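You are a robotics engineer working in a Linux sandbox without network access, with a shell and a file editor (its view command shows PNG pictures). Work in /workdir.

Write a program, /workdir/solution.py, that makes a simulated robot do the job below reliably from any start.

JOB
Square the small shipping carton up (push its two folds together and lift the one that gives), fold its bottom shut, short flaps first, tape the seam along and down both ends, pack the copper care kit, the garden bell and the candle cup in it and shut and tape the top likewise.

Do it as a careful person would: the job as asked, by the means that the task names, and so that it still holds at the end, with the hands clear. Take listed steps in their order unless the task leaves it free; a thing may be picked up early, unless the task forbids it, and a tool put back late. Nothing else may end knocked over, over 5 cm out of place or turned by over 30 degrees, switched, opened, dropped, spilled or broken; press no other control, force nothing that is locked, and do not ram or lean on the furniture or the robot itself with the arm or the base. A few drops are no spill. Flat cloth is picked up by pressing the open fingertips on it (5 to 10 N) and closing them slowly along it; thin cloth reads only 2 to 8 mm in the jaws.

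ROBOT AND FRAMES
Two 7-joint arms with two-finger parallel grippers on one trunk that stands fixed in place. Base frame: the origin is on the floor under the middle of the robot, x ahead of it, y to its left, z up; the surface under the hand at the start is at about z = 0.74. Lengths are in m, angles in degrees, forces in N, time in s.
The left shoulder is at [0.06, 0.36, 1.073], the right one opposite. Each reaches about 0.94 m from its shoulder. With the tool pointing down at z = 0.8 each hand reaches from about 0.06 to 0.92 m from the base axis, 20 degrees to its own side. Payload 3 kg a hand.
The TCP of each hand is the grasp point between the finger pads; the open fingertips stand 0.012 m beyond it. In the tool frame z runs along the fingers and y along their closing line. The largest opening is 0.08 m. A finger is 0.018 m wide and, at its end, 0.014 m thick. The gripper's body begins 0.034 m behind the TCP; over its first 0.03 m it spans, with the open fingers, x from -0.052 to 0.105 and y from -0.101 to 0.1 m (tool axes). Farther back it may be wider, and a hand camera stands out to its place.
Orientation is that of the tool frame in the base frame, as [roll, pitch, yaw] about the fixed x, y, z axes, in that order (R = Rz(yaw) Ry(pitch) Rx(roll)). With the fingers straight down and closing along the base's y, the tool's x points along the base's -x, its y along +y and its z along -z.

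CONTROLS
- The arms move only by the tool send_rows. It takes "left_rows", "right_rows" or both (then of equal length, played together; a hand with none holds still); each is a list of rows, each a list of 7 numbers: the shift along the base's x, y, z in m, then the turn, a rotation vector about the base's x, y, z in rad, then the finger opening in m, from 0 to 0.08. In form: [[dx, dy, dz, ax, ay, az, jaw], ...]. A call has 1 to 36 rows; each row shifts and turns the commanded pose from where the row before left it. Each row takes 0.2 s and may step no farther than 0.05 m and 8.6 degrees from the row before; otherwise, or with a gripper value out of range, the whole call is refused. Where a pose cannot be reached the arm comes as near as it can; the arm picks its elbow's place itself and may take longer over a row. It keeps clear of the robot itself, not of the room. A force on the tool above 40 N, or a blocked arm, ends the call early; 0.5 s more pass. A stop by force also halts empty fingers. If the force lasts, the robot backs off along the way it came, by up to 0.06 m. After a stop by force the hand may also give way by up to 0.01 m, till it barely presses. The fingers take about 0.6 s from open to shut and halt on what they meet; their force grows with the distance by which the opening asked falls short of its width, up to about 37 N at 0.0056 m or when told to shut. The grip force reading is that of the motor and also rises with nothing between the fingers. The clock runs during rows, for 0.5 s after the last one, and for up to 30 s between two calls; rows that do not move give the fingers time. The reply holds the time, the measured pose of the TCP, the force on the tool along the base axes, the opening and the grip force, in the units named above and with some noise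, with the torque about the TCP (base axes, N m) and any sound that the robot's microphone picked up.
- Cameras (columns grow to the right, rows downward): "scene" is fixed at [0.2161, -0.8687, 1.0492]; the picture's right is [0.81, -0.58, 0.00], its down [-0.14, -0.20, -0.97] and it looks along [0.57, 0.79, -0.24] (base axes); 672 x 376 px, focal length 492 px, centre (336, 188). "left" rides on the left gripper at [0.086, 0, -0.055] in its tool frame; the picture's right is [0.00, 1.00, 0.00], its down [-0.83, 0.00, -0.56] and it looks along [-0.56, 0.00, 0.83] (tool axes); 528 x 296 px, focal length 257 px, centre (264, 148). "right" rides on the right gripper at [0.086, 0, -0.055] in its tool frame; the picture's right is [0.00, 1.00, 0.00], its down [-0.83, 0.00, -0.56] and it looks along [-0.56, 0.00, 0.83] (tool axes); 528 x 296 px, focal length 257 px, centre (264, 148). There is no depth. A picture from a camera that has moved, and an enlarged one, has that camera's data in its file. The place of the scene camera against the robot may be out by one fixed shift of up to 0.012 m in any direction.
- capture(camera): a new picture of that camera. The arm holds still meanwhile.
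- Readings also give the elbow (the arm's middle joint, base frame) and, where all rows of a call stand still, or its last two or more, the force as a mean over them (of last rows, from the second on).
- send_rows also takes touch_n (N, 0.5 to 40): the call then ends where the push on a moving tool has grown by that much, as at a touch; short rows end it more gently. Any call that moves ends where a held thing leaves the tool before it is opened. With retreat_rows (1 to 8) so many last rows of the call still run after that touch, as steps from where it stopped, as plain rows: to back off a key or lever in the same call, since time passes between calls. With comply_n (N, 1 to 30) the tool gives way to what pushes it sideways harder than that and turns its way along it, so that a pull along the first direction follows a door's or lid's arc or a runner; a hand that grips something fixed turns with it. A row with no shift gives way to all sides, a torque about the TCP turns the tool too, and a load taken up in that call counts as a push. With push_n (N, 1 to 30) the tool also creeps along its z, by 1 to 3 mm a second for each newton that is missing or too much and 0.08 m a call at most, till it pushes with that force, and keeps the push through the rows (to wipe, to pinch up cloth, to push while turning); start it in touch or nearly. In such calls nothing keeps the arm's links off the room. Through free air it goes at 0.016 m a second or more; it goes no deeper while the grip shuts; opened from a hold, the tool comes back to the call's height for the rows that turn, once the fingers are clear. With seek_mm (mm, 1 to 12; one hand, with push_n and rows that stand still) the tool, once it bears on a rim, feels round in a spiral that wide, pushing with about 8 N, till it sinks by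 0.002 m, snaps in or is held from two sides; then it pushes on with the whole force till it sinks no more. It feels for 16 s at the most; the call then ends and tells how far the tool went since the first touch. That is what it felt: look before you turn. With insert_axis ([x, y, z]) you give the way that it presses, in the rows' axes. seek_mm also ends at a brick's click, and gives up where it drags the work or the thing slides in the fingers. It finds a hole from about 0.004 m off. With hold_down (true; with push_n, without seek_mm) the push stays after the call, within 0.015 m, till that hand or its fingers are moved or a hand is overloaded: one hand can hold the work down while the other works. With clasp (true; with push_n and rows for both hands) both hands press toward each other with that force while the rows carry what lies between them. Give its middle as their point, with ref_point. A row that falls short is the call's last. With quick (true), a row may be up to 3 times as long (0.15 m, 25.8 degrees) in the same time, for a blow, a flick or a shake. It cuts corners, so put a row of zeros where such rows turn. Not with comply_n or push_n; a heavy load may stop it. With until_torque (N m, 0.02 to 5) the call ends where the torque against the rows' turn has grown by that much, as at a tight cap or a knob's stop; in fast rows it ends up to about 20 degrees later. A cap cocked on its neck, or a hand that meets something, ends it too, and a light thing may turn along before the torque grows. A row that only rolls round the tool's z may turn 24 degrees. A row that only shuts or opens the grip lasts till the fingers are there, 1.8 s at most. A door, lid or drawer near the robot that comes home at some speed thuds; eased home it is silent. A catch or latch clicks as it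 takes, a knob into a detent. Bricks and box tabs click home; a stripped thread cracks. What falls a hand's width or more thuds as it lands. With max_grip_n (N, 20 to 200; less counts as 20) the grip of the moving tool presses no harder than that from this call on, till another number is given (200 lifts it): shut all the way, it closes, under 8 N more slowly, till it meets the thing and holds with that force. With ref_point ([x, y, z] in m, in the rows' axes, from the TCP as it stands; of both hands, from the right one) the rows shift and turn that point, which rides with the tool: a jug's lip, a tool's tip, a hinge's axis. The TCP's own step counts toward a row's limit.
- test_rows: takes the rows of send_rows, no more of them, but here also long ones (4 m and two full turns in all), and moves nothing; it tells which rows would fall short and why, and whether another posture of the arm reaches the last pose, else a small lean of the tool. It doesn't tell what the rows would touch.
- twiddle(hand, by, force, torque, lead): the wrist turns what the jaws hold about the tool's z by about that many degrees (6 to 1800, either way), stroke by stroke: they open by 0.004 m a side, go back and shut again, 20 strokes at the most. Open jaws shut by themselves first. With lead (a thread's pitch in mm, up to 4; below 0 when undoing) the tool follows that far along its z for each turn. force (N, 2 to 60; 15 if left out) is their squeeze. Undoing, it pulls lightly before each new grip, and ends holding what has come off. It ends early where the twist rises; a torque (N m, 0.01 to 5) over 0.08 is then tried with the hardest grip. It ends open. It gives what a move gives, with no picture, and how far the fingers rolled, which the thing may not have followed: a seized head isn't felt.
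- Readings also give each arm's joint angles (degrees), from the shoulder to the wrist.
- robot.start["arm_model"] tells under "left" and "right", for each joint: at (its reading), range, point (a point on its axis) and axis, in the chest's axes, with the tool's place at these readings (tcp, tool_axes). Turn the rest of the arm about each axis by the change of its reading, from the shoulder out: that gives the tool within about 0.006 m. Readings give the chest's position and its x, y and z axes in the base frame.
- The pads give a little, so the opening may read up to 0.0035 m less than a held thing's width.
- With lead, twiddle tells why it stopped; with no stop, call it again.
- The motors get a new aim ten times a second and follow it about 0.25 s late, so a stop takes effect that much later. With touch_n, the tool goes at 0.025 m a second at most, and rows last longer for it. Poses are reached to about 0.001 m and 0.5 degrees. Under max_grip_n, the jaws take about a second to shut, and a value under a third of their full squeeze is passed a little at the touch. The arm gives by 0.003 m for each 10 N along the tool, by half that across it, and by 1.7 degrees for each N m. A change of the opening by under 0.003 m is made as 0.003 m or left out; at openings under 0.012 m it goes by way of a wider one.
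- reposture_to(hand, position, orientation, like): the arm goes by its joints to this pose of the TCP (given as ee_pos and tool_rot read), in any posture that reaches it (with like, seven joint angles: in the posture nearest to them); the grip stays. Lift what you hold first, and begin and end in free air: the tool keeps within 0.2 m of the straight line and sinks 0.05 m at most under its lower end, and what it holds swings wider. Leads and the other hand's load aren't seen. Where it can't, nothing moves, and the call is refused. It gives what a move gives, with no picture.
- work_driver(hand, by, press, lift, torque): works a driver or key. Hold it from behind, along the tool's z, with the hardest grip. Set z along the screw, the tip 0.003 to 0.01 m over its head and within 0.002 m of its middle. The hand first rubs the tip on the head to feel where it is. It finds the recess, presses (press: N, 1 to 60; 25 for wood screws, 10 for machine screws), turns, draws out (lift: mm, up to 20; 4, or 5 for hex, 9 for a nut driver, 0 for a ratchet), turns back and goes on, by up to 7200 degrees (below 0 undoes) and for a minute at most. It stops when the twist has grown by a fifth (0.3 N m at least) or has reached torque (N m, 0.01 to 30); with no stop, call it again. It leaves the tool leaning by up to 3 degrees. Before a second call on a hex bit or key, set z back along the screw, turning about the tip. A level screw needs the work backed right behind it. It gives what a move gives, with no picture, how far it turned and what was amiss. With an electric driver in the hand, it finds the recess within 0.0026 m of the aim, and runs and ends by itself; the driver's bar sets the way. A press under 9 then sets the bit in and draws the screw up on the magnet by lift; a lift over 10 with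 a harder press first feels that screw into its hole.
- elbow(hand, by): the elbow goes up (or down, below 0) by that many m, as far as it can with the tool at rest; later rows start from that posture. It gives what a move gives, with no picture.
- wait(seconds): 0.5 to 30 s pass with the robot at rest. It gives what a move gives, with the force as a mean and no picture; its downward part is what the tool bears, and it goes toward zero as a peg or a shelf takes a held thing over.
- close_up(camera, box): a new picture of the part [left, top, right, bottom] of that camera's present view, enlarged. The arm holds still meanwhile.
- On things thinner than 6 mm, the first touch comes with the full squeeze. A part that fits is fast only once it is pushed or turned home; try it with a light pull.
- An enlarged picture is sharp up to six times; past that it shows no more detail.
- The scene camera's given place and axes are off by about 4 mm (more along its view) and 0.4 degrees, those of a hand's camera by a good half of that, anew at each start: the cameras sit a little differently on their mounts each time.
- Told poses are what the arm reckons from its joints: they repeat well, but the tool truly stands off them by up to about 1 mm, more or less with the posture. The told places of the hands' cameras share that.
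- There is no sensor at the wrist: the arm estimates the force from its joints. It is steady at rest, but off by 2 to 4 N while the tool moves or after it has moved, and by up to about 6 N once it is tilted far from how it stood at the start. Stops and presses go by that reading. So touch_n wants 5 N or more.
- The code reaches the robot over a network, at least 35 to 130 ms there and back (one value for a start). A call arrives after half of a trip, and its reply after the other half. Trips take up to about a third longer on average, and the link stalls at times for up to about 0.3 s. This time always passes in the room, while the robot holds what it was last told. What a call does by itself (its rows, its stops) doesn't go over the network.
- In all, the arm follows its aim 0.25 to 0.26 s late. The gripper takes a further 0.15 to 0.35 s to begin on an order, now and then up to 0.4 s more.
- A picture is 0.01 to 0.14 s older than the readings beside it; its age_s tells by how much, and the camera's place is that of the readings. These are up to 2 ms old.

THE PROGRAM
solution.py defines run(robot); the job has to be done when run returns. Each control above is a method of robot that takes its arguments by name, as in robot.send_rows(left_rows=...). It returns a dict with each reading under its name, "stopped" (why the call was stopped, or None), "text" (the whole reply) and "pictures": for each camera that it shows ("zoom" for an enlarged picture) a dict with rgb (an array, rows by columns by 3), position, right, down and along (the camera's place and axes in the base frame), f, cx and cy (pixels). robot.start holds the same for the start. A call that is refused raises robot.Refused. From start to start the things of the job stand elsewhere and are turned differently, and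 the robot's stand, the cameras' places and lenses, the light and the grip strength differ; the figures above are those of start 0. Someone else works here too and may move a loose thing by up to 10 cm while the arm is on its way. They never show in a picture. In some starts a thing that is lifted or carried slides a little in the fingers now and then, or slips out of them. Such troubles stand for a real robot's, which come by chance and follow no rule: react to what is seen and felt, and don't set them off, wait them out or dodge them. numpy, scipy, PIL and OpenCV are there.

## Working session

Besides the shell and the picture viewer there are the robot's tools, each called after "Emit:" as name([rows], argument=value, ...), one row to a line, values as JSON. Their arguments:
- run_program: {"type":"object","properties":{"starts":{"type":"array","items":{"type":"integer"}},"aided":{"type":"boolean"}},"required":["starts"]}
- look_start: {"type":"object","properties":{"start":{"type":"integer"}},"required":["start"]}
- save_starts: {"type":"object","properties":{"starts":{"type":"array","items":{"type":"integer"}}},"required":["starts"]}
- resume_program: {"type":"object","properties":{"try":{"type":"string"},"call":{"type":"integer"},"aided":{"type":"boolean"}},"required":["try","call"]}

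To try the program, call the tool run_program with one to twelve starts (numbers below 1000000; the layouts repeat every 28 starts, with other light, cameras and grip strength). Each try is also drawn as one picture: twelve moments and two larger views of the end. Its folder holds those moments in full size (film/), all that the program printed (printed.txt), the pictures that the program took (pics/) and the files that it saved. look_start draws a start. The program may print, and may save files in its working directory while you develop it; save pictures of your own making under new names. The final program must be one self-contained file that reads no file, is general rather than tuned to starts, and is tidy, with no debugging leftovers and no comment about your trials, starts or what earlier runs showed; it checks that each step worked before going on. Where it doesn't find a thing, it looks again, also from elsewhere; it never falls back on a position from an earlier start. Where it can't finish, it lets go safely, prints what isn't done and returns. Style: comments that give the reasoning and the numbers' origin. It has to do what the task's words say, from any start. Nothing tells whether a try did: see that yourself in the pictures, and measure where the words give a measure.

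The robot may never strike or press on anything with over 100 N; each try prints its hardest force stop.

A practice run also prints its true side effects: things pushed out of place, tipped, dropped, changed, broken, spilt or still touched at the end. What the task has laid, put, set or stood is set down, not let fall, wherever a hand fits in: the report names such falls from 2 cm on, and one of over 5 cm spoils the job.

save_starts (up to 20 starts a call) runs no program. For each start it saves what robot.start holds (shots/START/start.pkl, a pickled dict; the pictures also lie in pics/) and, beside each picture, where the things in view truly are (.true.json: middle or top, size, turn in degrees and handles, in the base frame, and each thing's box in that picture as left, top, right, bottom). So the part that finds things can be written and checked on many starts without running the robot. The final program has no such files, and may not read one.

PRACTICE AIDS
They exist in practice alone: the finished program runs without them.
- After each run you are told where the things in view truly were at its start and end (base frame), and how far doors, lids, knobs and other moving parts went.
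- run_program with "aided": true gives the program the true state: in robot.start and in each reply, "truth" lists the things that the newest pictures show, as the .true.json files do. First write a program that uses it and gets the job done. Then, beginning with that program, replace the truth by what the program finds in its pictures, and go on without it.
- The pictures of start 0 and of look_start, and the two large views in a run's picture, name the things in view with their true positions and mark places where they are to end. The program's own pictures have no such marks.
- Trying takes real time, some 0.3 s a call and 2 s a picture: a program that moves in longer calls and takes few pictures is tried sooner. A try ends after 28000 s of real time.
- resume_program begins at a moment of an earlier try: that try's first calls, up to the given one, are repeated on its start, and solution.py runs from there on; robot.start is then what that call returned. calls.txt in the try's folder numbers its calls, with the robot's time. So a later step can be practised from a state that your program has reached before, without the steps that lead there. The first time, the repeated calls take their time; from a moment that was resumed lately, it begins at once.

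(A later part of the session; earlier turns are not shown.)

```bash
cd /workdir && cat src/a_head.py src/b_arms.py src/c_things.py
```

```text
"""Set up a flat shipping carton, tape its bottom, pack three things, tape its top.

The work is done at one place in front of the robot that both arms reach well:
  1. the goods are parked to the left of that place and the flat carton is slid onto it,
  2. the carton is squared into a tube and stood on its top flaps,
  3. the bottom, now uppermost, is folded (short flaps first) and taped,
  4. the box is turned over and packed, and the top is folded and taped the same way.
Things are found by fitting their known shapes to the hand cameras' pictures. Every step
looks first and checks afterwards, and is repeated if the check fails.

Lengths are in m, angles in degrees, all in the robot's base frame unless said otherwise.
"""
from collections import namedtuple
from itertools import islice

import cv2
import numpy as np
from scipy.spatial.transform import Rotation

# ---------------------------------------------------------------------------------------
# Geometry
# ---------------------------------------------------------------------------------------
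EX, EY, EZ = np.eye(3)
DOWN = np.diag([-1.0, 1.0, -1.0])   # fingers down, closing along y, camera toward the robot
TABLE = 0.74                        # height of the table top


def vec(*values):
    return np.array(values, float)


def unit(v):
    return v / np.linalg.norm(v)


def sin(degrees):
    return np.sin(np.radians(degrees))


def cos(degrees):
    return np.cos(np.radians(degrees))


def wrap(angle, period=360.0):
    """The equivalent angle that is nearest to zero."""
    return (angle + period / 2) % period - period / 2


def heading(degrees):
    return vec(cos(degrees), sin(degrees), 0)


def azimuth(v):
    return np.degrees(np.arctan2(v[1], v[0]))


def at_height(p, z):
    return vec(p[0], p[1], z)


def rot(axis, degrees):
    return Rotation.from_rotvec(unit(axis) * np.radians(degrees)).as_matrix()


def rotvec(R):
    return Rotation.from_matrix(R).as_rotvec()


def matrix(rotation_vector):
    return Rotation.from_rotvec(rotation_vector).as_matrix()


def leaning(toward, lean=0.0):
    """Tool axes with the camera on the side `toward` (an azimuth) and the fingers tilted
    from straight down by `lean` to that side, which lifts the camera."""
    return rot(EZ, toward) @ rot(EY, -lean) @ np.diag([1.0, -1.0, -1.0])


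class Trouble(Exception):
    """A step did not go as planned. It may be tried again."""


# ---------------------------------------------------------------------------------------
# Arms
# ---------------------------------------------------------------------------------------
Pose = namedtuple("Pose", "p R jaw", defaults=(None, None))   # None: stays as it is
HANDS = ("left", "right")
SIDE = {"left": 1, "right": -1}
SHOULDER = {hand: vec(0.06, 0.36 * SIDE[hand], 1.073) for hand in HANDS}
OPEN = 0.08
CAMERA_AT = vec(0.086, 0, -0.055)          # hand camera, tool frame
CAMERA_ALONG = unit(vec(-0.56, 0, 0.83))
# Fingers are 18 mm wide and end 12 mm beyond the TCP, so these are the two edges of their
# ends. A tool that leans touches with one of them.
TIP_CAMERA_SIDE = vec(0.009, 0, 0.012)
TIP_FAR_SIDE = vec(-0.009, 0, 0.012)
TIP_MIDDLE = vec(0, 0, 0.012)
# The last joint spans 328 degrees. As a twist about the vertical from DOWN, the middle of
# that span is here; a hand must not be turned through the side opposite to it.
TWIST_MIDDLE = {"left": -60.0, "right": 60.0}


def tip_pose(point, R, jaw=None, tip=TIP_CAMERA_SIDE):
    """The pose that puts an edge of the fingertips at `point`."""
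    return Pose(point - R @ tip, R, jaw)


def view_pose(target, turn, slant, distance):
    """The pose from which the hand camera sees `target` in the middle of its picture,
    `slant` off the vertical, looking toward the azimuth `turn`."""
    R = rot(EZ, turn) @ rot(EY, 34.0 - slant) @ DOWN      # the camera is mounted at 34 degrees
    return Pose(target - R @ (CAMERA_ALONG * distance + CAMERA_AT), R, OPEN)


def swing_twist(hand, R):
    """Split a tool orientation into its lean (a rotation vector) and its twist."""
    axis = np.cross(-EZ, R[:, 2])
    size = np.linalg.norm(axis)
    swing = axis / max(size, 1e-9) * np.arctan2(size, -R[2, 2])
    twist = azimuth((matrix(swing).T @ R @ DOWN.T)[:, 0])
    return swing, TWIST_MIDDLE[hand] + wrap(twist - TWIST_MIDDLE[hand])


class Arms:
    """Turns absolute poses into the robot's relative rows, and failures into Trouble."""

    def __init__(self, robot):
        self.robot = robot
        self.reading = robot.start
        self.heard = ""
        self.aim = {}
        for hand in HANDS:
            self.aim[hand] = self.pose(hand)

    def pose(self, hand):
        angles = self.reading[hand + "_tool_rot"]
        return Pose(vec(*self.reading[hand + "_ee_pos"]),
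                    Rotation.from_euler("xyz", angles, degrees=True).as_matrix(),
                    self.gap(hand))

    def gap(self, hand):
        return min(max(self.reading[hand + "_finger_gap"], 0.0), OPEN)

    def force(self, hand):
        return vec(*self.reading[hand + "_ft_force"])

    def _aim_from_reading(self, hands):
        for hand in hands:
            self.aim[hand] = self.pose(hand)._replace(jaw=self.aim[hand].jaw)

    def _filled(self, pose, before):
        return Pose(*(old if new is None else new for new, old in zip(pose, before)))

    def move(self, speed=0.2, turn=35.0, touch=None, **ways):
        """Move in straight lines through `left=` and/or `right=`, each a Pose or a list
        of them (lists of equal length are played together). Speeds are in m/s and deg/s.
        With `touch` (N) the move ends at a contact; returns whether it did."""
        ways = {h: [way] if isinstance(way, Pose) else way for h, way in ways.items()}
        rows = {hand: [] for hand in ways}
        now = {hand: self.aim[hand] for hand in ways}
        for poses in zip(*ways.values()):
            goal = {h: self._filled(pose, now[h]) for h, pose in zip(ways, poses)}
            step = {h: np.r_[goal[h].p - now[h].p, rotvec(goal[h].R @ now[h].R.T)] for h in ways}
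            # A row lasts 0.2 s and may go 0.05 m and 8.6 degrees.
            count = max(max(np.linalg.norm(s[:3]) / min(0.2 * speed, 0.049),
                            np.degrees(np.linalg.norm(s[3:])) / min(0.2 * turn, 8.4))
                        for s in step.values())
            count = max(1, int(np.ceil(count - 1e-6)))
            for hand in ways:
                rows[hand] += [[*map(float, step[hand] / count), float(goal[hand].jaw)]] * count
            now = goal
        options = {} if touch is None else {"touch_n": touch}
        for first in range(0, len(next(iter(rows.values()))), 36):
            part = {hand: rows[hand][first:first + 36] for hand in ways}
            try:
                reply = self.robot.send_rows(**{h + "_rows": part[h] for h in ways}, **options)
            except self.robot.Refused as refusal:
                raise Trouble(f"a move was refused ({refusal})")
            self.reading = reply
            self.heard += "".join(line for line in reply["text"].splitlines() if "heard" in line)
            for hand in ways:
                p, R, jaw = self.aim[hand]
                for row in part[hand]:
                    p, R, jaw = p + row[:3], matrix(row[3:6]) @ R, row[6]
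                self.aim[hand] = Pose(p, R, jaw)
            if reply["stopped"] or "out of reach" in reply["text"]:
                self._aim_from_reading(ways)
                reason = reply["stopped"] or "a pose was out of reach"
                if touch is not None and "as was asked" in reason:
                    return True
                raise Trouble(reason)
        return False

    def _legs(self, ways):
        """Cut free-air moves into legs along which lean and twist change evenly and
        apart, so that the wrist takes the way round that its last joint allows."""
        ways = {h: [way] if isinstance(way, Pose) else way for h, way in ways.items()}
        legs = {hand: [] for hand in ways}
        now = {hand: self.aim[hand] for hand in ways}
        for poses in zip(*ways.values()):
            goal = {h: self._filled(pose, now[h]) for h, pose in zip(ways, poses)}
            ends = {h: (*swing_twist(h, now[h].R), *swing_twist(h, goal[h].R)) for h in ways}
            count = 1 + int(max(abs(e[3] - e[1]) for e in ends.values()) / 33)
            for hand, (swing0, twist0, swing1, twist1) in ends.items():
                for t in np.arange(1, count + 1) / count:
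                    lean = matrix(swing0 + t * (swing1 - swing0))
                    R = lean @ rot(EZ, twist0 + t * (twist1 - twist0)) @ DOWN
                    p = now[hand].p + t * (goal[hand].p - now[hand].p)
                    legs[hand].append(Pose(p, R, goal[hand].jaw))
            now = goal
        return legs

    def fly(self, speed=0.24, **ways):
        """Like move, but through free air. On arrival the aim is set to the measured
        pose, which clears any offset that earlier stops have left."""
        # Two rows at rest let the arm catch up with its aim before it is read.
        legs = {hand: way + way[-1:] * 2 for hand, way in self._legs(ways).items()}
        self.move(speed=speed, turn=42, **legs)
        self._aim_from_reading(ways)

    def can_fly(self, hand, way):
        rows, now = [], self.aim[hand]
        for pose in self._legs({hand: way})[hand]:
            rows.append([*map(float, np.r_[pose.p - now.p, rotvec(pose.R @ now.R.T)]), OPEN])
            now = pose
        try:
            return "every row is in reach" in self.robot.test_rows(**{hand + "_rows": rows})["text"]
        except self.robot.Refused:
            return False

    def shifted(self, hand, by, jaw=None):
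        return Pose(self.aim[hand].p + by, None, jaw)

    def grip(self, hand, jaw):
        """Open or shut the fingers and return their opening once they have come to rest."""
        self.move(**{hand: [Pose(None, None, jaw)] * 3})
        return self.gap(hand)

    def wait(self, seconds):
        self.reading = self.robot.wait(seconds=seconds)

    def take_posture(self, hand, pose, joints):
        """Go by the joints to a pose that they reach at about these angles."""
        if np.abs(vec(*self.reading[hand + "_joint angles"]) - joints).max() > 8:
            angles = Rotation.from_matrix(pose.R).as_euler("xyz", degrees=True)
            try:
                self.reading = self.robot.reposture_to(
                    hand=hand, position=pose.p.tolist(), orientation=angles.tolist(), like=list(joints))
            except self.robot.Refused:
                self.reading = self.robot.elbow(hand=hand, by=0.3)
            self._aim_from_reading([hand])


# ---------------------------------------------------------------------------------------
# The things of the job (sizes measured on them)
# ---------------------------------------------------------------------------------------
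BOARD = 0.0036           # thickness of the corrugated board
HALF_LONG = 0.1118       # middle of the box to the middle of a short wall
HALF_SHORT = 0.0768      # middle of the box to the middle of a long wall
WALL = 0.111             # height of the walls
FLAP = 0.075             # hinge to free edge
FLAT_SHEAR = -88.0       # the flat carton is a tube that is sheared this far


def block(low, high):
    """The corners of a block whose edges run along the axes."""
    return np.array([(x, y, z) for x in (low[0], high[0]) for y in (low[1], high[1])
                     for z in (low[2], high[2])], float)


def rings(*profile):
    """Points of a body of revolution about z, from (height, radius) pairs."""
    around = np.arange(0, 360, 10)
    return np.vstack([np.column_stack([r * cos(around), r * sin(around), np.full(len(around), z)])
                      for z, r in profile])


class Box(namedtuple("Box", "stance centre yaw shear flaps", defaults=(0.0, (0.0,) * 4))):
    """The carton. `stance` is "lying" (on a long wall), "inverted" (on its top flaps) or
    "upright". `centre` is the point of the table under its middle, `yaw` the direction
    of the long walls and `shear` how far the short walls lean that way. On the flat
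    carton, yaw thus points from the raised fold, which gives, to the other one.
    `flaps` holds how far the upper flaps are bent inward: the short ones at +along and
    -along, then the long ones at +across and -across."""

    @property
    def is_flat(self):
        return self.shear < -80

    @property
    def along(self):
        return heading(self.yaw)

    @property
    def across(self):
        return heading(self.yaw + 90)

    @property
    def hinge(self):
        """Height over the table of the upper long flaps' hinges."""
        return FLAP + WALL + 0.0005 if self.stance == "inverted" else WALL + 0.002

    def point(self, along, across, up):
        """A point in the box's own directions; `up` counts from the long flaps' hinges."""
        return self.centre + along * self.along + across * self.across + (self.hinge + up) * EZ

    def shape(self):
        """Convex parts: the four upper flaps, the walls as one, and straight lower flaps."""
        long, short = HALF_LONG - BOARD / 2, HALF_SHORT - BOARD / 2     # inside
        if self.stance == "lying":
            wide, axis = EZ, -self.across
            middle = self.centre + (BOARD + short * cos(self.shear)) * EZ
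        else:
            wide, axis, middle = self.across, EZ, self.point(0, 0, -WALL / 2)
        slanted = wide * cos(self.shear) + self.along * sin(self.shear)
        square = self.along * cos(self.shear) - wide * sin(self.shear)
        # Of each wall: the middle of its inside, its direction, its outward normal and
        # its half length. The short flaps are hinged one board lower than the long ones.
        sides = [(middle + s * long * self.along, slanted, s * square, short, BOARD) for s in (1, -1)]
        sides += [(middle + s * short * slanted, self.along, s * wide, long, 0.0) for s in (1, -1)]
        upper, walls, lower = [], [], []
        for (inside, direction, out, half, lowered), angle in zip(sides, self.flaps):
            centre = inside + out * BOARD / 2
            panel = block((-half, -BOARD / 2, -WALL / 2), (half, BOARD / 2, WALL / 2))
            flap = block((0.002 - half, -BOARD / 2, 0), (half - 0.002, BOARD / 2, FLAP))
            bent = [direction, out * cos(angle) + axis * sin(angle), axis * cos(angle) - out * sin(angle)]
            hinge = (WALL / 2 + 0.001 - lowered) * axis
            walls.append(centre + panel @ [direction, out, axis])
            upper.append(centre + hinge + flap @ bent)
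            lower.append(centre - hinge + flap @ [direction, out, -axis])
        return upper + [np.vstack(walls)] + ([] if self.stance == "upright" else lower)


SIZE = {"kit": (0.092, 0.050, 0.032), "bell": (0.053, 0.053, 0.051), "cup": (0.049, 0.049, 0.038)}
GOOD_SHAPE = {
    "kit": [block((-0.045, -0.0247, 0), (0.045, 0.0247, 0.033))],
    "bell": [rings((0, 0.0263), (0.002, 0.0263), (0.011, 0.021)),
             rings((0.011, 0.021), (0.025, 0.0197), (0.032, 0.0135), (0.038, 0.003))],
    "cup": [rings((0, 0.0225), (0.038, 0.0233))]}
# Tipped over, the kit lies on a long side, the cup on its wall, the bell on rim and shoulder.
TIPPING = {"kit": rot(EX, 90), "bell": rot(EY, 102), "cup": rot(EY, 90)}


class Good(namedtuple("Good", "name centre yaw tipped", defaults=(0.0, False))):
    """A thing to be packed; `centre` is the point of the table under its middle, and `yaw`
    the direction of the kit's long side or of a tipped round one's axis."""

    @property
    def tilt(self):
        return TIPPING[self.name] if self.tipped else np.eye(3)

    @property
    def size(self):
        return np.abs(self.tilt.round() @ SIZE[self.name])

    @property
    def round(self):
        return self.name != "kit" and not self.tipped

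    def shape(self):
        R = rot(EZ, self.yaw) @ self.tilt
        parts = [(part - SIZE[self.name][2] / 2 * EZ) @ R.T for part in GOOD_SHAPE[self.name]]
        lowest = min(part[:, 2].min() for part in parts)
        return [self.centre + part - lowest * EZ for part in parts]


GUN_HEIGHT = 0.029                      # of the gun's origin, as it lies
ROLL_AT, ROLL_RADIUS = vec(0.1295, 0.027, 0), 0.053
ROLLER_AT = vec(0.2368, -0.0324, 0)     # the pressure roller
HANDLE = np.vstack([block((-0.058, -y, -z), (0.0685, y, z)) for y, z in ((0.0105, 0.0135), (0.006, 0.018))])
ROLL = ROLL_AT + rings((-0.0235, ROLL_RADIUS), (0.027, ROLL_RADIUS))
HUB = ROLL_AT + rings((0.0257, 0.037))
ROLLER = ROLLER_AT + rings((-0.024, 0.012), (0.024, 0.012))
# After a fall the gun can stand on edge, on the end of its handle and the rim of the roll.
ON_EDGE, ON_EDGE_HEIGHT = rot(EY, -21) @ rot(EX, -90), 0.032

# The gun is held by the very front of its handle: what the roller presses with is limited
# by the leverage that prises the jaws open. The camera is over the handle's rear, which
# keeps the last joint in its range from one end wall to the other. In the gun's frame:
GUN_GRIP = Pose(vec(0.062, 0, 0), leaning(180, -10))


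def slid_grip(slide):
    """GUN_GRIP after the gun has slid in the jaws by (x, z, turn about y)."""
    back = rot(EY, -slide[2])
    return Pose(GUN_GRIP.p - back @ vec(slide[0], 0, slide[1]), back @ GUN_GRIP.R)


class Gun(namedtuple("Gun", "p R")):
    """The tape gun's frame: origin in the middle of the handle, x toward the nose, z along
    the axis of the roll (up as it lies on the table)."""

    @property
    def yaw(self):
        return azimuth(self.R[:, 0])

    @property
    def lies_flat(self):
        return self.R[2, 2] > 0.9

    def place(self, points):
        return self.p + points @ self.R.T
```

```bash
cd /workdir && cat src/dev.py; tools/lg.sh 111_start152 | grep -n -i -E "step|trying|gun|slip|left the|heard" | tail -60 | cut -c1-220
```

```text
# ======================= development only =======================
import pickle, base64, traceback, sys
np.set_printoptions(precision=4, suppress=True, linewidth=200)
LOG = open('log.txt', 'w')
def log(*a): print(*a, file=LOG, flush=True)
def fm(v, n=1): return '(' + ' '.join(f'{x:.{n}f}' for x in v) + ')'
class Spy:
    """counts calls, logs readings, keeps the truth"""
    def __init__(s, robot, n0):
        s.r = robot; s.start = robot.start; s.Refused = robot.Refused; s.n = n0; s.truth = {}; s.shots = []; s.step = ''; s.job = None; s.fresh = {}; s.carried = {}
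    def __getattr__(s, name):
        f = getattr(s.r, name)
        def call(**kw):
            s.n += 1
            cut = False
            if name == 'send_rows' and DEV.get('drop') and s.job:
                for h in HANDS:
                    held = s.job.held.get(h)
                    if not held: s.carried[h] = 0
                    elif h + '_rows' in kw and ('transfer' not in str([f.name for f in traceback.extract_stack()])) and DEV['drop'].get(held[0]) and any(q in s.step for q in DEV.get('dropin', ('pack', 'tape', 'gun'))):
                        rows = kw[h + '_rows']; k = DEV['drop'][held[0]][0] - s.carried[h]; s.carried[h] += len(rows)
                        if k < len(rows):
                            log('!! inject', held[0], DEV['drop'][held[0]].pop(0)); cut = True
                            k = min(max(k, 0), 32)
                            kw = {h + '_rows': rows[:k] + [(rows[k + j][:6] if k + j < len(rows) else [0] * 6) + [s.job.arms.gap(h) + 0.008] for j in range(3)]}
            r = f(**kw)
            if cut:
                s.n += 1; r = dict(s.r.send_rows(**{list(kw)[0]: [[0] * 7] * 4})); r['stopped'] = 'injected drop'
            fr = sys._getframe(1); who = []
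            while fr:
                if (isinstance(fr.f_locals.get('self'), (Job, Roller)) or fr.f_code.co_name.startswith('tape_')) and fr.f_code.co_name not in ('roll', 'both', 'approach', 'rise_and_fly', 'search', 'confirm_box', 'find', 'attempt', '<lambda>'): who.append(f'{fr.f_code.co_name}:{fr.f_lineno}')
                fr = fr.f_back
            who = '<'.join(who[:2])
            for t in r.get('truth') or []:
                k = t['name'].replace('small shipping carton', 'c').strip(); s.truth[k] = t; s.fresh[k] = s.n
            if name in ('capture', 'close_up'):
                a = s.job.arms
                s.shots.append(dict(n=s.n, cam=kw['camera'], step=s.step, who=who, truth=r.get('truth'), poses={h: tuple(a.pose(h)) for h in HANDS}))
            elif 'left_ee_pos' in r:
                hs = [h for h in HANDS if h + '_rows' in kw or kw.get('hand') == h] or HANDS
                extra = [l for l in r['text'].split('\n') if not l.startswith(('left_', 'right_', 'chest', 'time', 'left joints', 'right joints', 'stops so far'))]
                if name != 'test_rows':
                    log(f"{s.n} [{r['time']:.0f}] {who}", *[f"{h[0].upper()} p{fm(r[h+'_ee_pos'],3)} F{fm(r[h+'_ft_force'],0)} {'T'+fm(r[h+'_torque'],2)+' ' if DEV.get('T') else ''}g{r[h+'_finger_gap']*1000:.1f}{'/%.0f' % r[h+'_grip_force'] if DEV.get('T') else ''} q{fm(r[h+'_joint angles'],0)}" for h in hs], ' | '.join(extra)[:300])
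            return r
        return call
NAMES = {'kit': 'copper care kit', 'bell': 'garden bell', 'cup': 'candle cup'}
def true_flat(T):
    t = T['c']; yaw = wrap(t['yaw'] + 180)
    return Box('lying', at_height(vec(*t['centre']) - 0.075 * heading(yaw), TABLE), yaw, FLAT_SHEAR)
def true_box(T, guess):
    F = vec(*T['c']['centre']); yaw = guess.yaw + wrap(T['c']['yaw'] - guess.yaw, 180)
    s = heading(yaw); n = EZ if guess.stance == 'lying' else heading(yaw + 90)
    toleft = -heading(T['c']['yaw'])
    W = {k: vec(*T[f'c {k} wall']['centre']) for k in ('left', 'right', 'back') if f'c {k} wall' in T}
    th = next((T[f'c {k} wall']['now'] if k != 'back' else 180 - T[f'c {k} wall']['now'] for k in W), 90.0)
    sg = np.sign(((next(iter(W.values())) if W else guess.centre + 0.07 * EZ) - F) @ n)
    lp = sg * n * sin(th) - toleft * cos(th)
    cs = [F + HALF_SHORT * lp] + [w + {'left': -HALF_LONG * toleft, 'right': HALF_LONG * toleft, 'back': -HALF_SHORT * lp}[k] for k, w in W.items()]
    c = np.mean(cs, 0); shear = np.degrees(np.arcsin(sg * lp @ s))
    end = 'top' if guess.stance == 'upright' else 'bottom'
    names = ['left', 'right'][::int(np.sign(toleft @ s))] + ['back', 'front'][::int(sg)]
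    return Box(guess.stance, at_height(c, TABLE), yaw, shear, tuple(T.get(f'c {w} {end} flap', {}).get('now', g) for w, g in zip(names, guess.flaps)))
def true_good(T, name):
    t = T[NAMES[name]]
    return Good(name, at_height(t['centre'], TABLE), t['yaw'] if name == 'kit' else 0.0)
def true_gun(T):
    t = T['red tape gun']; return Gun(vec(*t['handles'][0]), rot(EZ, t['yaw']))
def true_slide(job, T):
    t = T.get('red tape gun')
    if not t: return ''
    p, R, _ = job.arms.pose('right'); G = R @ GUN_GRIP.R.T; o = p - G @ GUN_GRIP.p
    H = G.T @ (vec(*t['handles'][0]) - o); C = G.T @ (vec(*t['centre']) - o)
    return ' true ' + fm((H[0] * 1000, (H[2] + (C[2] - H[2]) * 0.062 / (C[0] - H[0])) * 1000, np.degrees((H[2] - C[2]) / (C[0] - H[0]))))
def sbox(b): return f'{b.stance} {fm(b.centre[:2],4)} yaw {b.yaw:.1f} shear {b.shear:.1f} flaps {fm(b.flaps,0)}'
class TruthEyes: pass
def watch(job, spy):
    """log each vision result beside the truth"""
    E = job.eyes
    def recent(): return {k: t for k, t in spy.truth.items() if spy.n - spy.fresh[k] < 3}
    def diff(a, b): return f'err {fm((a.centre - b.centre)[:2] * 1000)} {wrap(a.yaw - b.yaw, 180):.1f}'
    def show(name, r, a):
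        T = recent(); met = f' met {getattr(E, "met", 0):.2f}'
        if name in ('find_flat', 'calibrate'): return sbox(r) + (' ' + diff(r, true_flat(T)) if 'c' in T else '') + (' mounts ' + ' '.join(fm(E.mount[h] * 1000) for h in HANDS) if name == 'calibrate' else '')
        if name == 'find_box':
            t = true_box(T, r) if 'c' in T else None
            return sbox(r) + met + (f' {diff(r, t)} true shear {t.shear:.1f} flaps {fm(t.flaps, 0)} tilt {T["c"]["tilt"]}' if t else '')
        if name == 'find_good': return f'{r.name} {fm(r.centre[:2], 4)} {r.yaw:.0f} {"TIPPED" * r.tipped}' + met + (f' {diff(r, true_good(T, r.name))} tilt {T[NAMES[r.name]]["tilt"]}' if NAMES[r.name] in T else '')
        if name == 'find_gun':
            t = true_gun(T) if 'red tape gun' in T else None
            return f'{fm(r.p[:2], 4)} {azimuth(r.R[:, 0]):.1f}' + met + (f' err {fm((r.place(GUN_GRIP.p) - t.place(GUN_GRIP.p)) * 1000)} {wrap(azimuth(r.R[:, 0]) - azimuth(t.R[:, 0])):.1f}' if t else '')
        if name == 'find_slide': return fm(r * (1000, 1000, 1)) + met + true_slide(job, T)
        return str(r)
    def wrapped(name):
        f = getattr(E, name)
        def call(*a):
            try: r = f(*a)
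            except Trouble as e: log('   >', name, 'TROUBLE', e, f'met {getattr(E, "met", 0):.2f}'); raise
            try: log('   >', name, show(name, r, a))
            except Exception as e: log('   >', name, r, repr(e))
            return r
        return call
    for name in ('find_left_edge', 'find_flat', 'calibrate', 'find_box', 'has_moved', 'short_flap_angles', 'is_taped', 'is_in_box', 'find_good', 'find_gun', 'find_slide'): setattr(E, name, wrapped(name))
    if DEV.get('weak'):
        tg = job.take_gun
        def take_gun():
            spy.send_rows(right_rows=[[0, 0, 0, 0, 0, 0, job.arms.aim['right'].jaw]], max_grip_n=20 if spy.step.startswith('6') else 200); tg()
        job.take_gun = take_gun
    rec = job.recover
    def recover():
        log('!! recover', traceback.format_exc().strip().split('\n')[-1]); rec()
        if DEV.get('once'): raise RuntimeError('once')
    job.recover = recover
def plain(v):
    if hasattr(v, '_fields'): return ('NT', type(v).__name__, [plain(x) for x in v])
    if isinstance(v, dict): return {k: plain(x) for k, x in v.items()}
    return v
def unplain(v):
    if isinstance(v, tuple) and len(v) == 3 and isinstance(v[0], str) and v[0] == 'NT': return globals()[v[1]](*[unplain(x) for x in v[2]])
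    if isinstance(v, dict): return {k: unplain(x) for k, x in v.items()}
    return v
def run(robot):
    st = pickle.loads(base64.b64decode(DEV['state'])) if DEV.get('state') else None
    spy = Spy(robot, st['n'] if st else 0); job = spy.job = Job(spy); states = {}; watch(job, spy)
    if st:
        job.__dict__.update(unplain(st['job'])); job.left_edge = job.left_edge or job.table[1]; job.eyes.mount = st['mount']; job.eyes.white = st['white']
        for h in HANDS: job.arms.aim[h] = job.arms.aim[h]._replace(jaw=st['jaw'][h])
    try:
        if DEV.get('exp'):
            spy.n = DEV.get('n', spy.n); i = -1; experiment(job, spy)
        for i, (name, step) in enumerate(job.steps()):
            if DEV.get('exp') or st and i < st['i']: continue
            states[i] = dict(i=i, n=spy.n, mount=dict(job.eyes.mount), white=dict(job.eyes.white), jaw={h: job.arms.aim[h].jaw for h in HANDS}, job=plain({k: v for k, v in job.__dict__.items() if k not in ('arms', 'eyes', 'recover', 'take_gun')}))
            if i >= DEV.get('stop', 99): break
            spy.step = f'{i} {name}'; log(f'== {i} {name} (call {spy.n})')
            if not job.attempt(name, step): raise RuntimeError('gave up')
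        print('ok', i, 'calls', spy.n)
    except Exception as e:
        print('FAILED', spy.step, 'call', spy.n, repr(e)[:150]); log(traceback.format_exc())
    pickle.dump(dict(states=states, shots=spy.shots, white=job.eyes.white, mount=job.eyes.mount), open('dev.pkl', 'wb'))
6:   > find_gun (.7300 -.6592) 28.8 met 0.91
154:163 [297] ready_gun:1910<take_gun:1921 R p(.618 -.481 1.165) F(-1 -0 -1) g80.0 
155:   > find_gun (.7265 -.6620) 28.9 met 0.97
156:166 [300] take_gun:1921<seal:1837 R p(.780 -.632 .870) F(-1 -0 -1) g49.9 
157:   > find_gun (.7255 -.6617) 28.6 met 0.86 err (-0.3 0.8 0.0) -0.4
158:168 [301] take_gun:1925<seal:1837 R p(.780 -.632 .809) F(-0 -0 -1) g49.9 
159:169 [304] take_gun:1926<seal:1837 R p(.781 -.632 .769) F(-0 0 -1) g49.9 
160:170 [305] take_gun:1928<seal:1837 R p(.780 -.632 .770) F(-2 1 2) g21.8 
162:172 [307] take_gun:1934<seal:1837 R p(.780 -.632 .818) F(-1 -1 -7) g21.8 
163:173 [313] take_gun:1935<seal:1837 R p(.670 -.520 .977) F(2 -0 -3) g21.8 
168:178 [319] tape_far_wall:1982<tape:1968 R p(.814 -.096 1.056) F(8 -1 -4) g22.6 heard: rip
169:179 [321] tape_far_wall:1984<tape:1968 R p(.792 -.097 1.105) F(8 -1 -1) g23.8 heard: rip
173:183 [325] press:1170<tape_seam:1992 R p(.816 -.096 1.115) F(4 -2 6) g21.8 heard: rip
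174:184 [328] tape_seam:1996<tape:1969 R p(.736 -.095 1.115) F(5 -1 6) g21.8 heard: rip, rip, rip
180:190 [342] tape_seam:2005<tape:1969 R p(.608 -.095 1.115) F(4 -0 7) g21.8 heard: rip, rip, rip
184:194 [356] press:1170<tape_near_wall:2011 R p(.394 -.095 .969) F(-7 -2 -3) g21.8 heard: rip
185:195 [358] tape_near_wall:2012<tape:1970 R p(.394 -.095 .939) F(-8 -2 -1) g21.8 heard: rip
187:197 [364] leave:1196<tape:1972 R p(.409 -.265 1.054) F(2 -1 -3) g21.8 heard: snap
189:199 [372] put_gun_back:1944<seal:1839 R p(.775 -.632 .820) F(-2 2 -5) g21.8 
190:200 [373] set_down:1450<put_gun_back:1945 R p(.776 -.635 .795) F(-0 0 -6) g21.8 
191:201 [375] set_down:1451<put_gun_back:1945 R p(.776 -.634 .771) F(0 -0 -4) g21.8 
192:202 [376] set_down:1452<put_gun_back:1945 R p(.776 -.634 .770) F(-0 -1 -1) g49.9 
193:203 [378] put_gun_back:1946<seal:1839 R p(.776 -.634 .920) F(-2 -1 -2) g49.9 
194:204 [380] put_gun_back:1947<seal:1839 R p(.619 -.480 1.165) F(-1 -0 -0) g80.0 
195:   > find_gun (.7236 -.6625) 28.5 met 0.95 err (0.3 1.0 0.0) 0.5
269:288 [525] put_in_box:1553<pack:1537 L p(.598 .285 .845) F(1 0 -1) g0.0 stopped in row 4 (left hand): the held thing left the tool; the commanded pose is now the measured one
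270:!! recover <run_path>.Trouble: stopped in row 4 (left hand): the held thing left the tool; the commanded pose is now the measured one
358:390 [692] ready_gun:1910<take_gun:1921 R p(.619 -.479 1.165) F(-0 0 -2) g80.0 
359:   > find_gun (.7236 -.6625) 28.5 met 0.95
360:393 [694] take_gun:1921<seal:1837 R p(.778 -.633 .869) F(-1 -1 -1) g49.9 
361:   > find_gun (.7230 -.6621) 28.2 met 0.88 err (-0.1 1.1 0.0) 0.2
362:395 [696] take_gun:1925<seal:1837 R p(.778 -.633 .810) F(-0 -0 0) g49.9 
363:396 [698] take_gun:1926<seal:1837 R p(.777 -.632 .769) F(-1 -0 1) g49.9 
364:397 [700] take_gun:1928<seal:1837 R p(.777 -.632 .769) F(-1 0 0) g21.8 
366:399 [702] take_gun:1934<seal:1837 R p(.777 -.632 .819) F(-1 -1 -5) g21.8 
367:400 [708] take_gun:1935<seal:1837 R p(.670 -.520 .977) F(2 -2 -2) g21.8 
368:401 [711] come_beside:1158<tape:1965 R p(.811 -.239 .983) F(3 -2 0) g0.0 stopped in row 9 (right hand): the held thing left the tool; the commanded pose is now the measured one
369:!! recover <run_path>.Trouble: stopped in row 9 (right hand): the held thing left the tool; the commanded pose is now the measured one
381:418 [737] ready_gun:1910<take_gun:1921 R p(.618 -.480 1.165) F(-1 0 -2) g80.0 
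382:   > find_gun (.8903 -.1867) -140.6 met 0.92 err (-1.5 -1.0 0.0) 0.4
383:!! recover <run_path>.Trouble: the gun does not lie where it can be taken
395:436 [759] ready_gun:1910<take_gun:1921 R p(.619 -.480 1.165) F(-1 -1 -0) g80.0 
396:   > find_gun (.8904 -.1865) -140.6 met 0.91 err (-1.4 -0.9 0.0) 0.4
397:!! recover <run_path>.Trouble: the gun does not lie where it can be taken
418:465 [796] ready_gun:1910<take_gun:1921 R p(.619 -.479 1.165) F(-0 -1 -2) g80.0 
419:   > find_gun (.8883 -.1819) -133.7 met 0.90 err (-1.3 -0.3 0.0) -0.7
420:!! recover <run_path>.Trouble: the gun does not lie where it can be taken
432:483 [818] ready_gun:1910<take_gun:1921 R p(.619 -.480 1.166) F(-1 -0 -1) g80.0 
433:   > find_gun (.8876 -.1815) -133.6 met 0.91 err (-1.9 -0.0 0.0) -0.6
434:!! recover <run_path>.Trouble: the gun does not lie where it can be taken
445:500 [839] ready_gun:1910<take_gun:1921 R p(.619 -.480 1.165) F(-2 -0 -2) g80.0 
446:   > find_gun (.8877 -.1814) -133.7 met 0.91 err (-1.8 0.1 0.0) -0.7
447:!! recover <run_path>.Trouble: the gun does not lie where it can be taken
471:532 [879] ready_gun:1910<take_gun:1921 R p(.619 -.479 1.166) F(0 -1 -1) g80.0 
472:   > find_gun (.8881 -.1816) -133.5 met 0.90 err (-1.3 -0.3 0.0) -0.5
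473:!! recover <run_path>.Trouble: the gun does not lie where it can be taken
484:549 [900] ready_gun:1910<take_gun:1921 R p(.619 -.480 1.165) F(-1 1 -2) g80.0 
485:   > find_gun (.8881 -.1814) -133.5 met 0.92 err (-1.2 -0.1 0.0) -0.5
486:!! recover <run_path>.Trouble: the gun does not lie where it can be taken
495:    if not job.attempt(name, step): raise RuntimeError('gave up')
```

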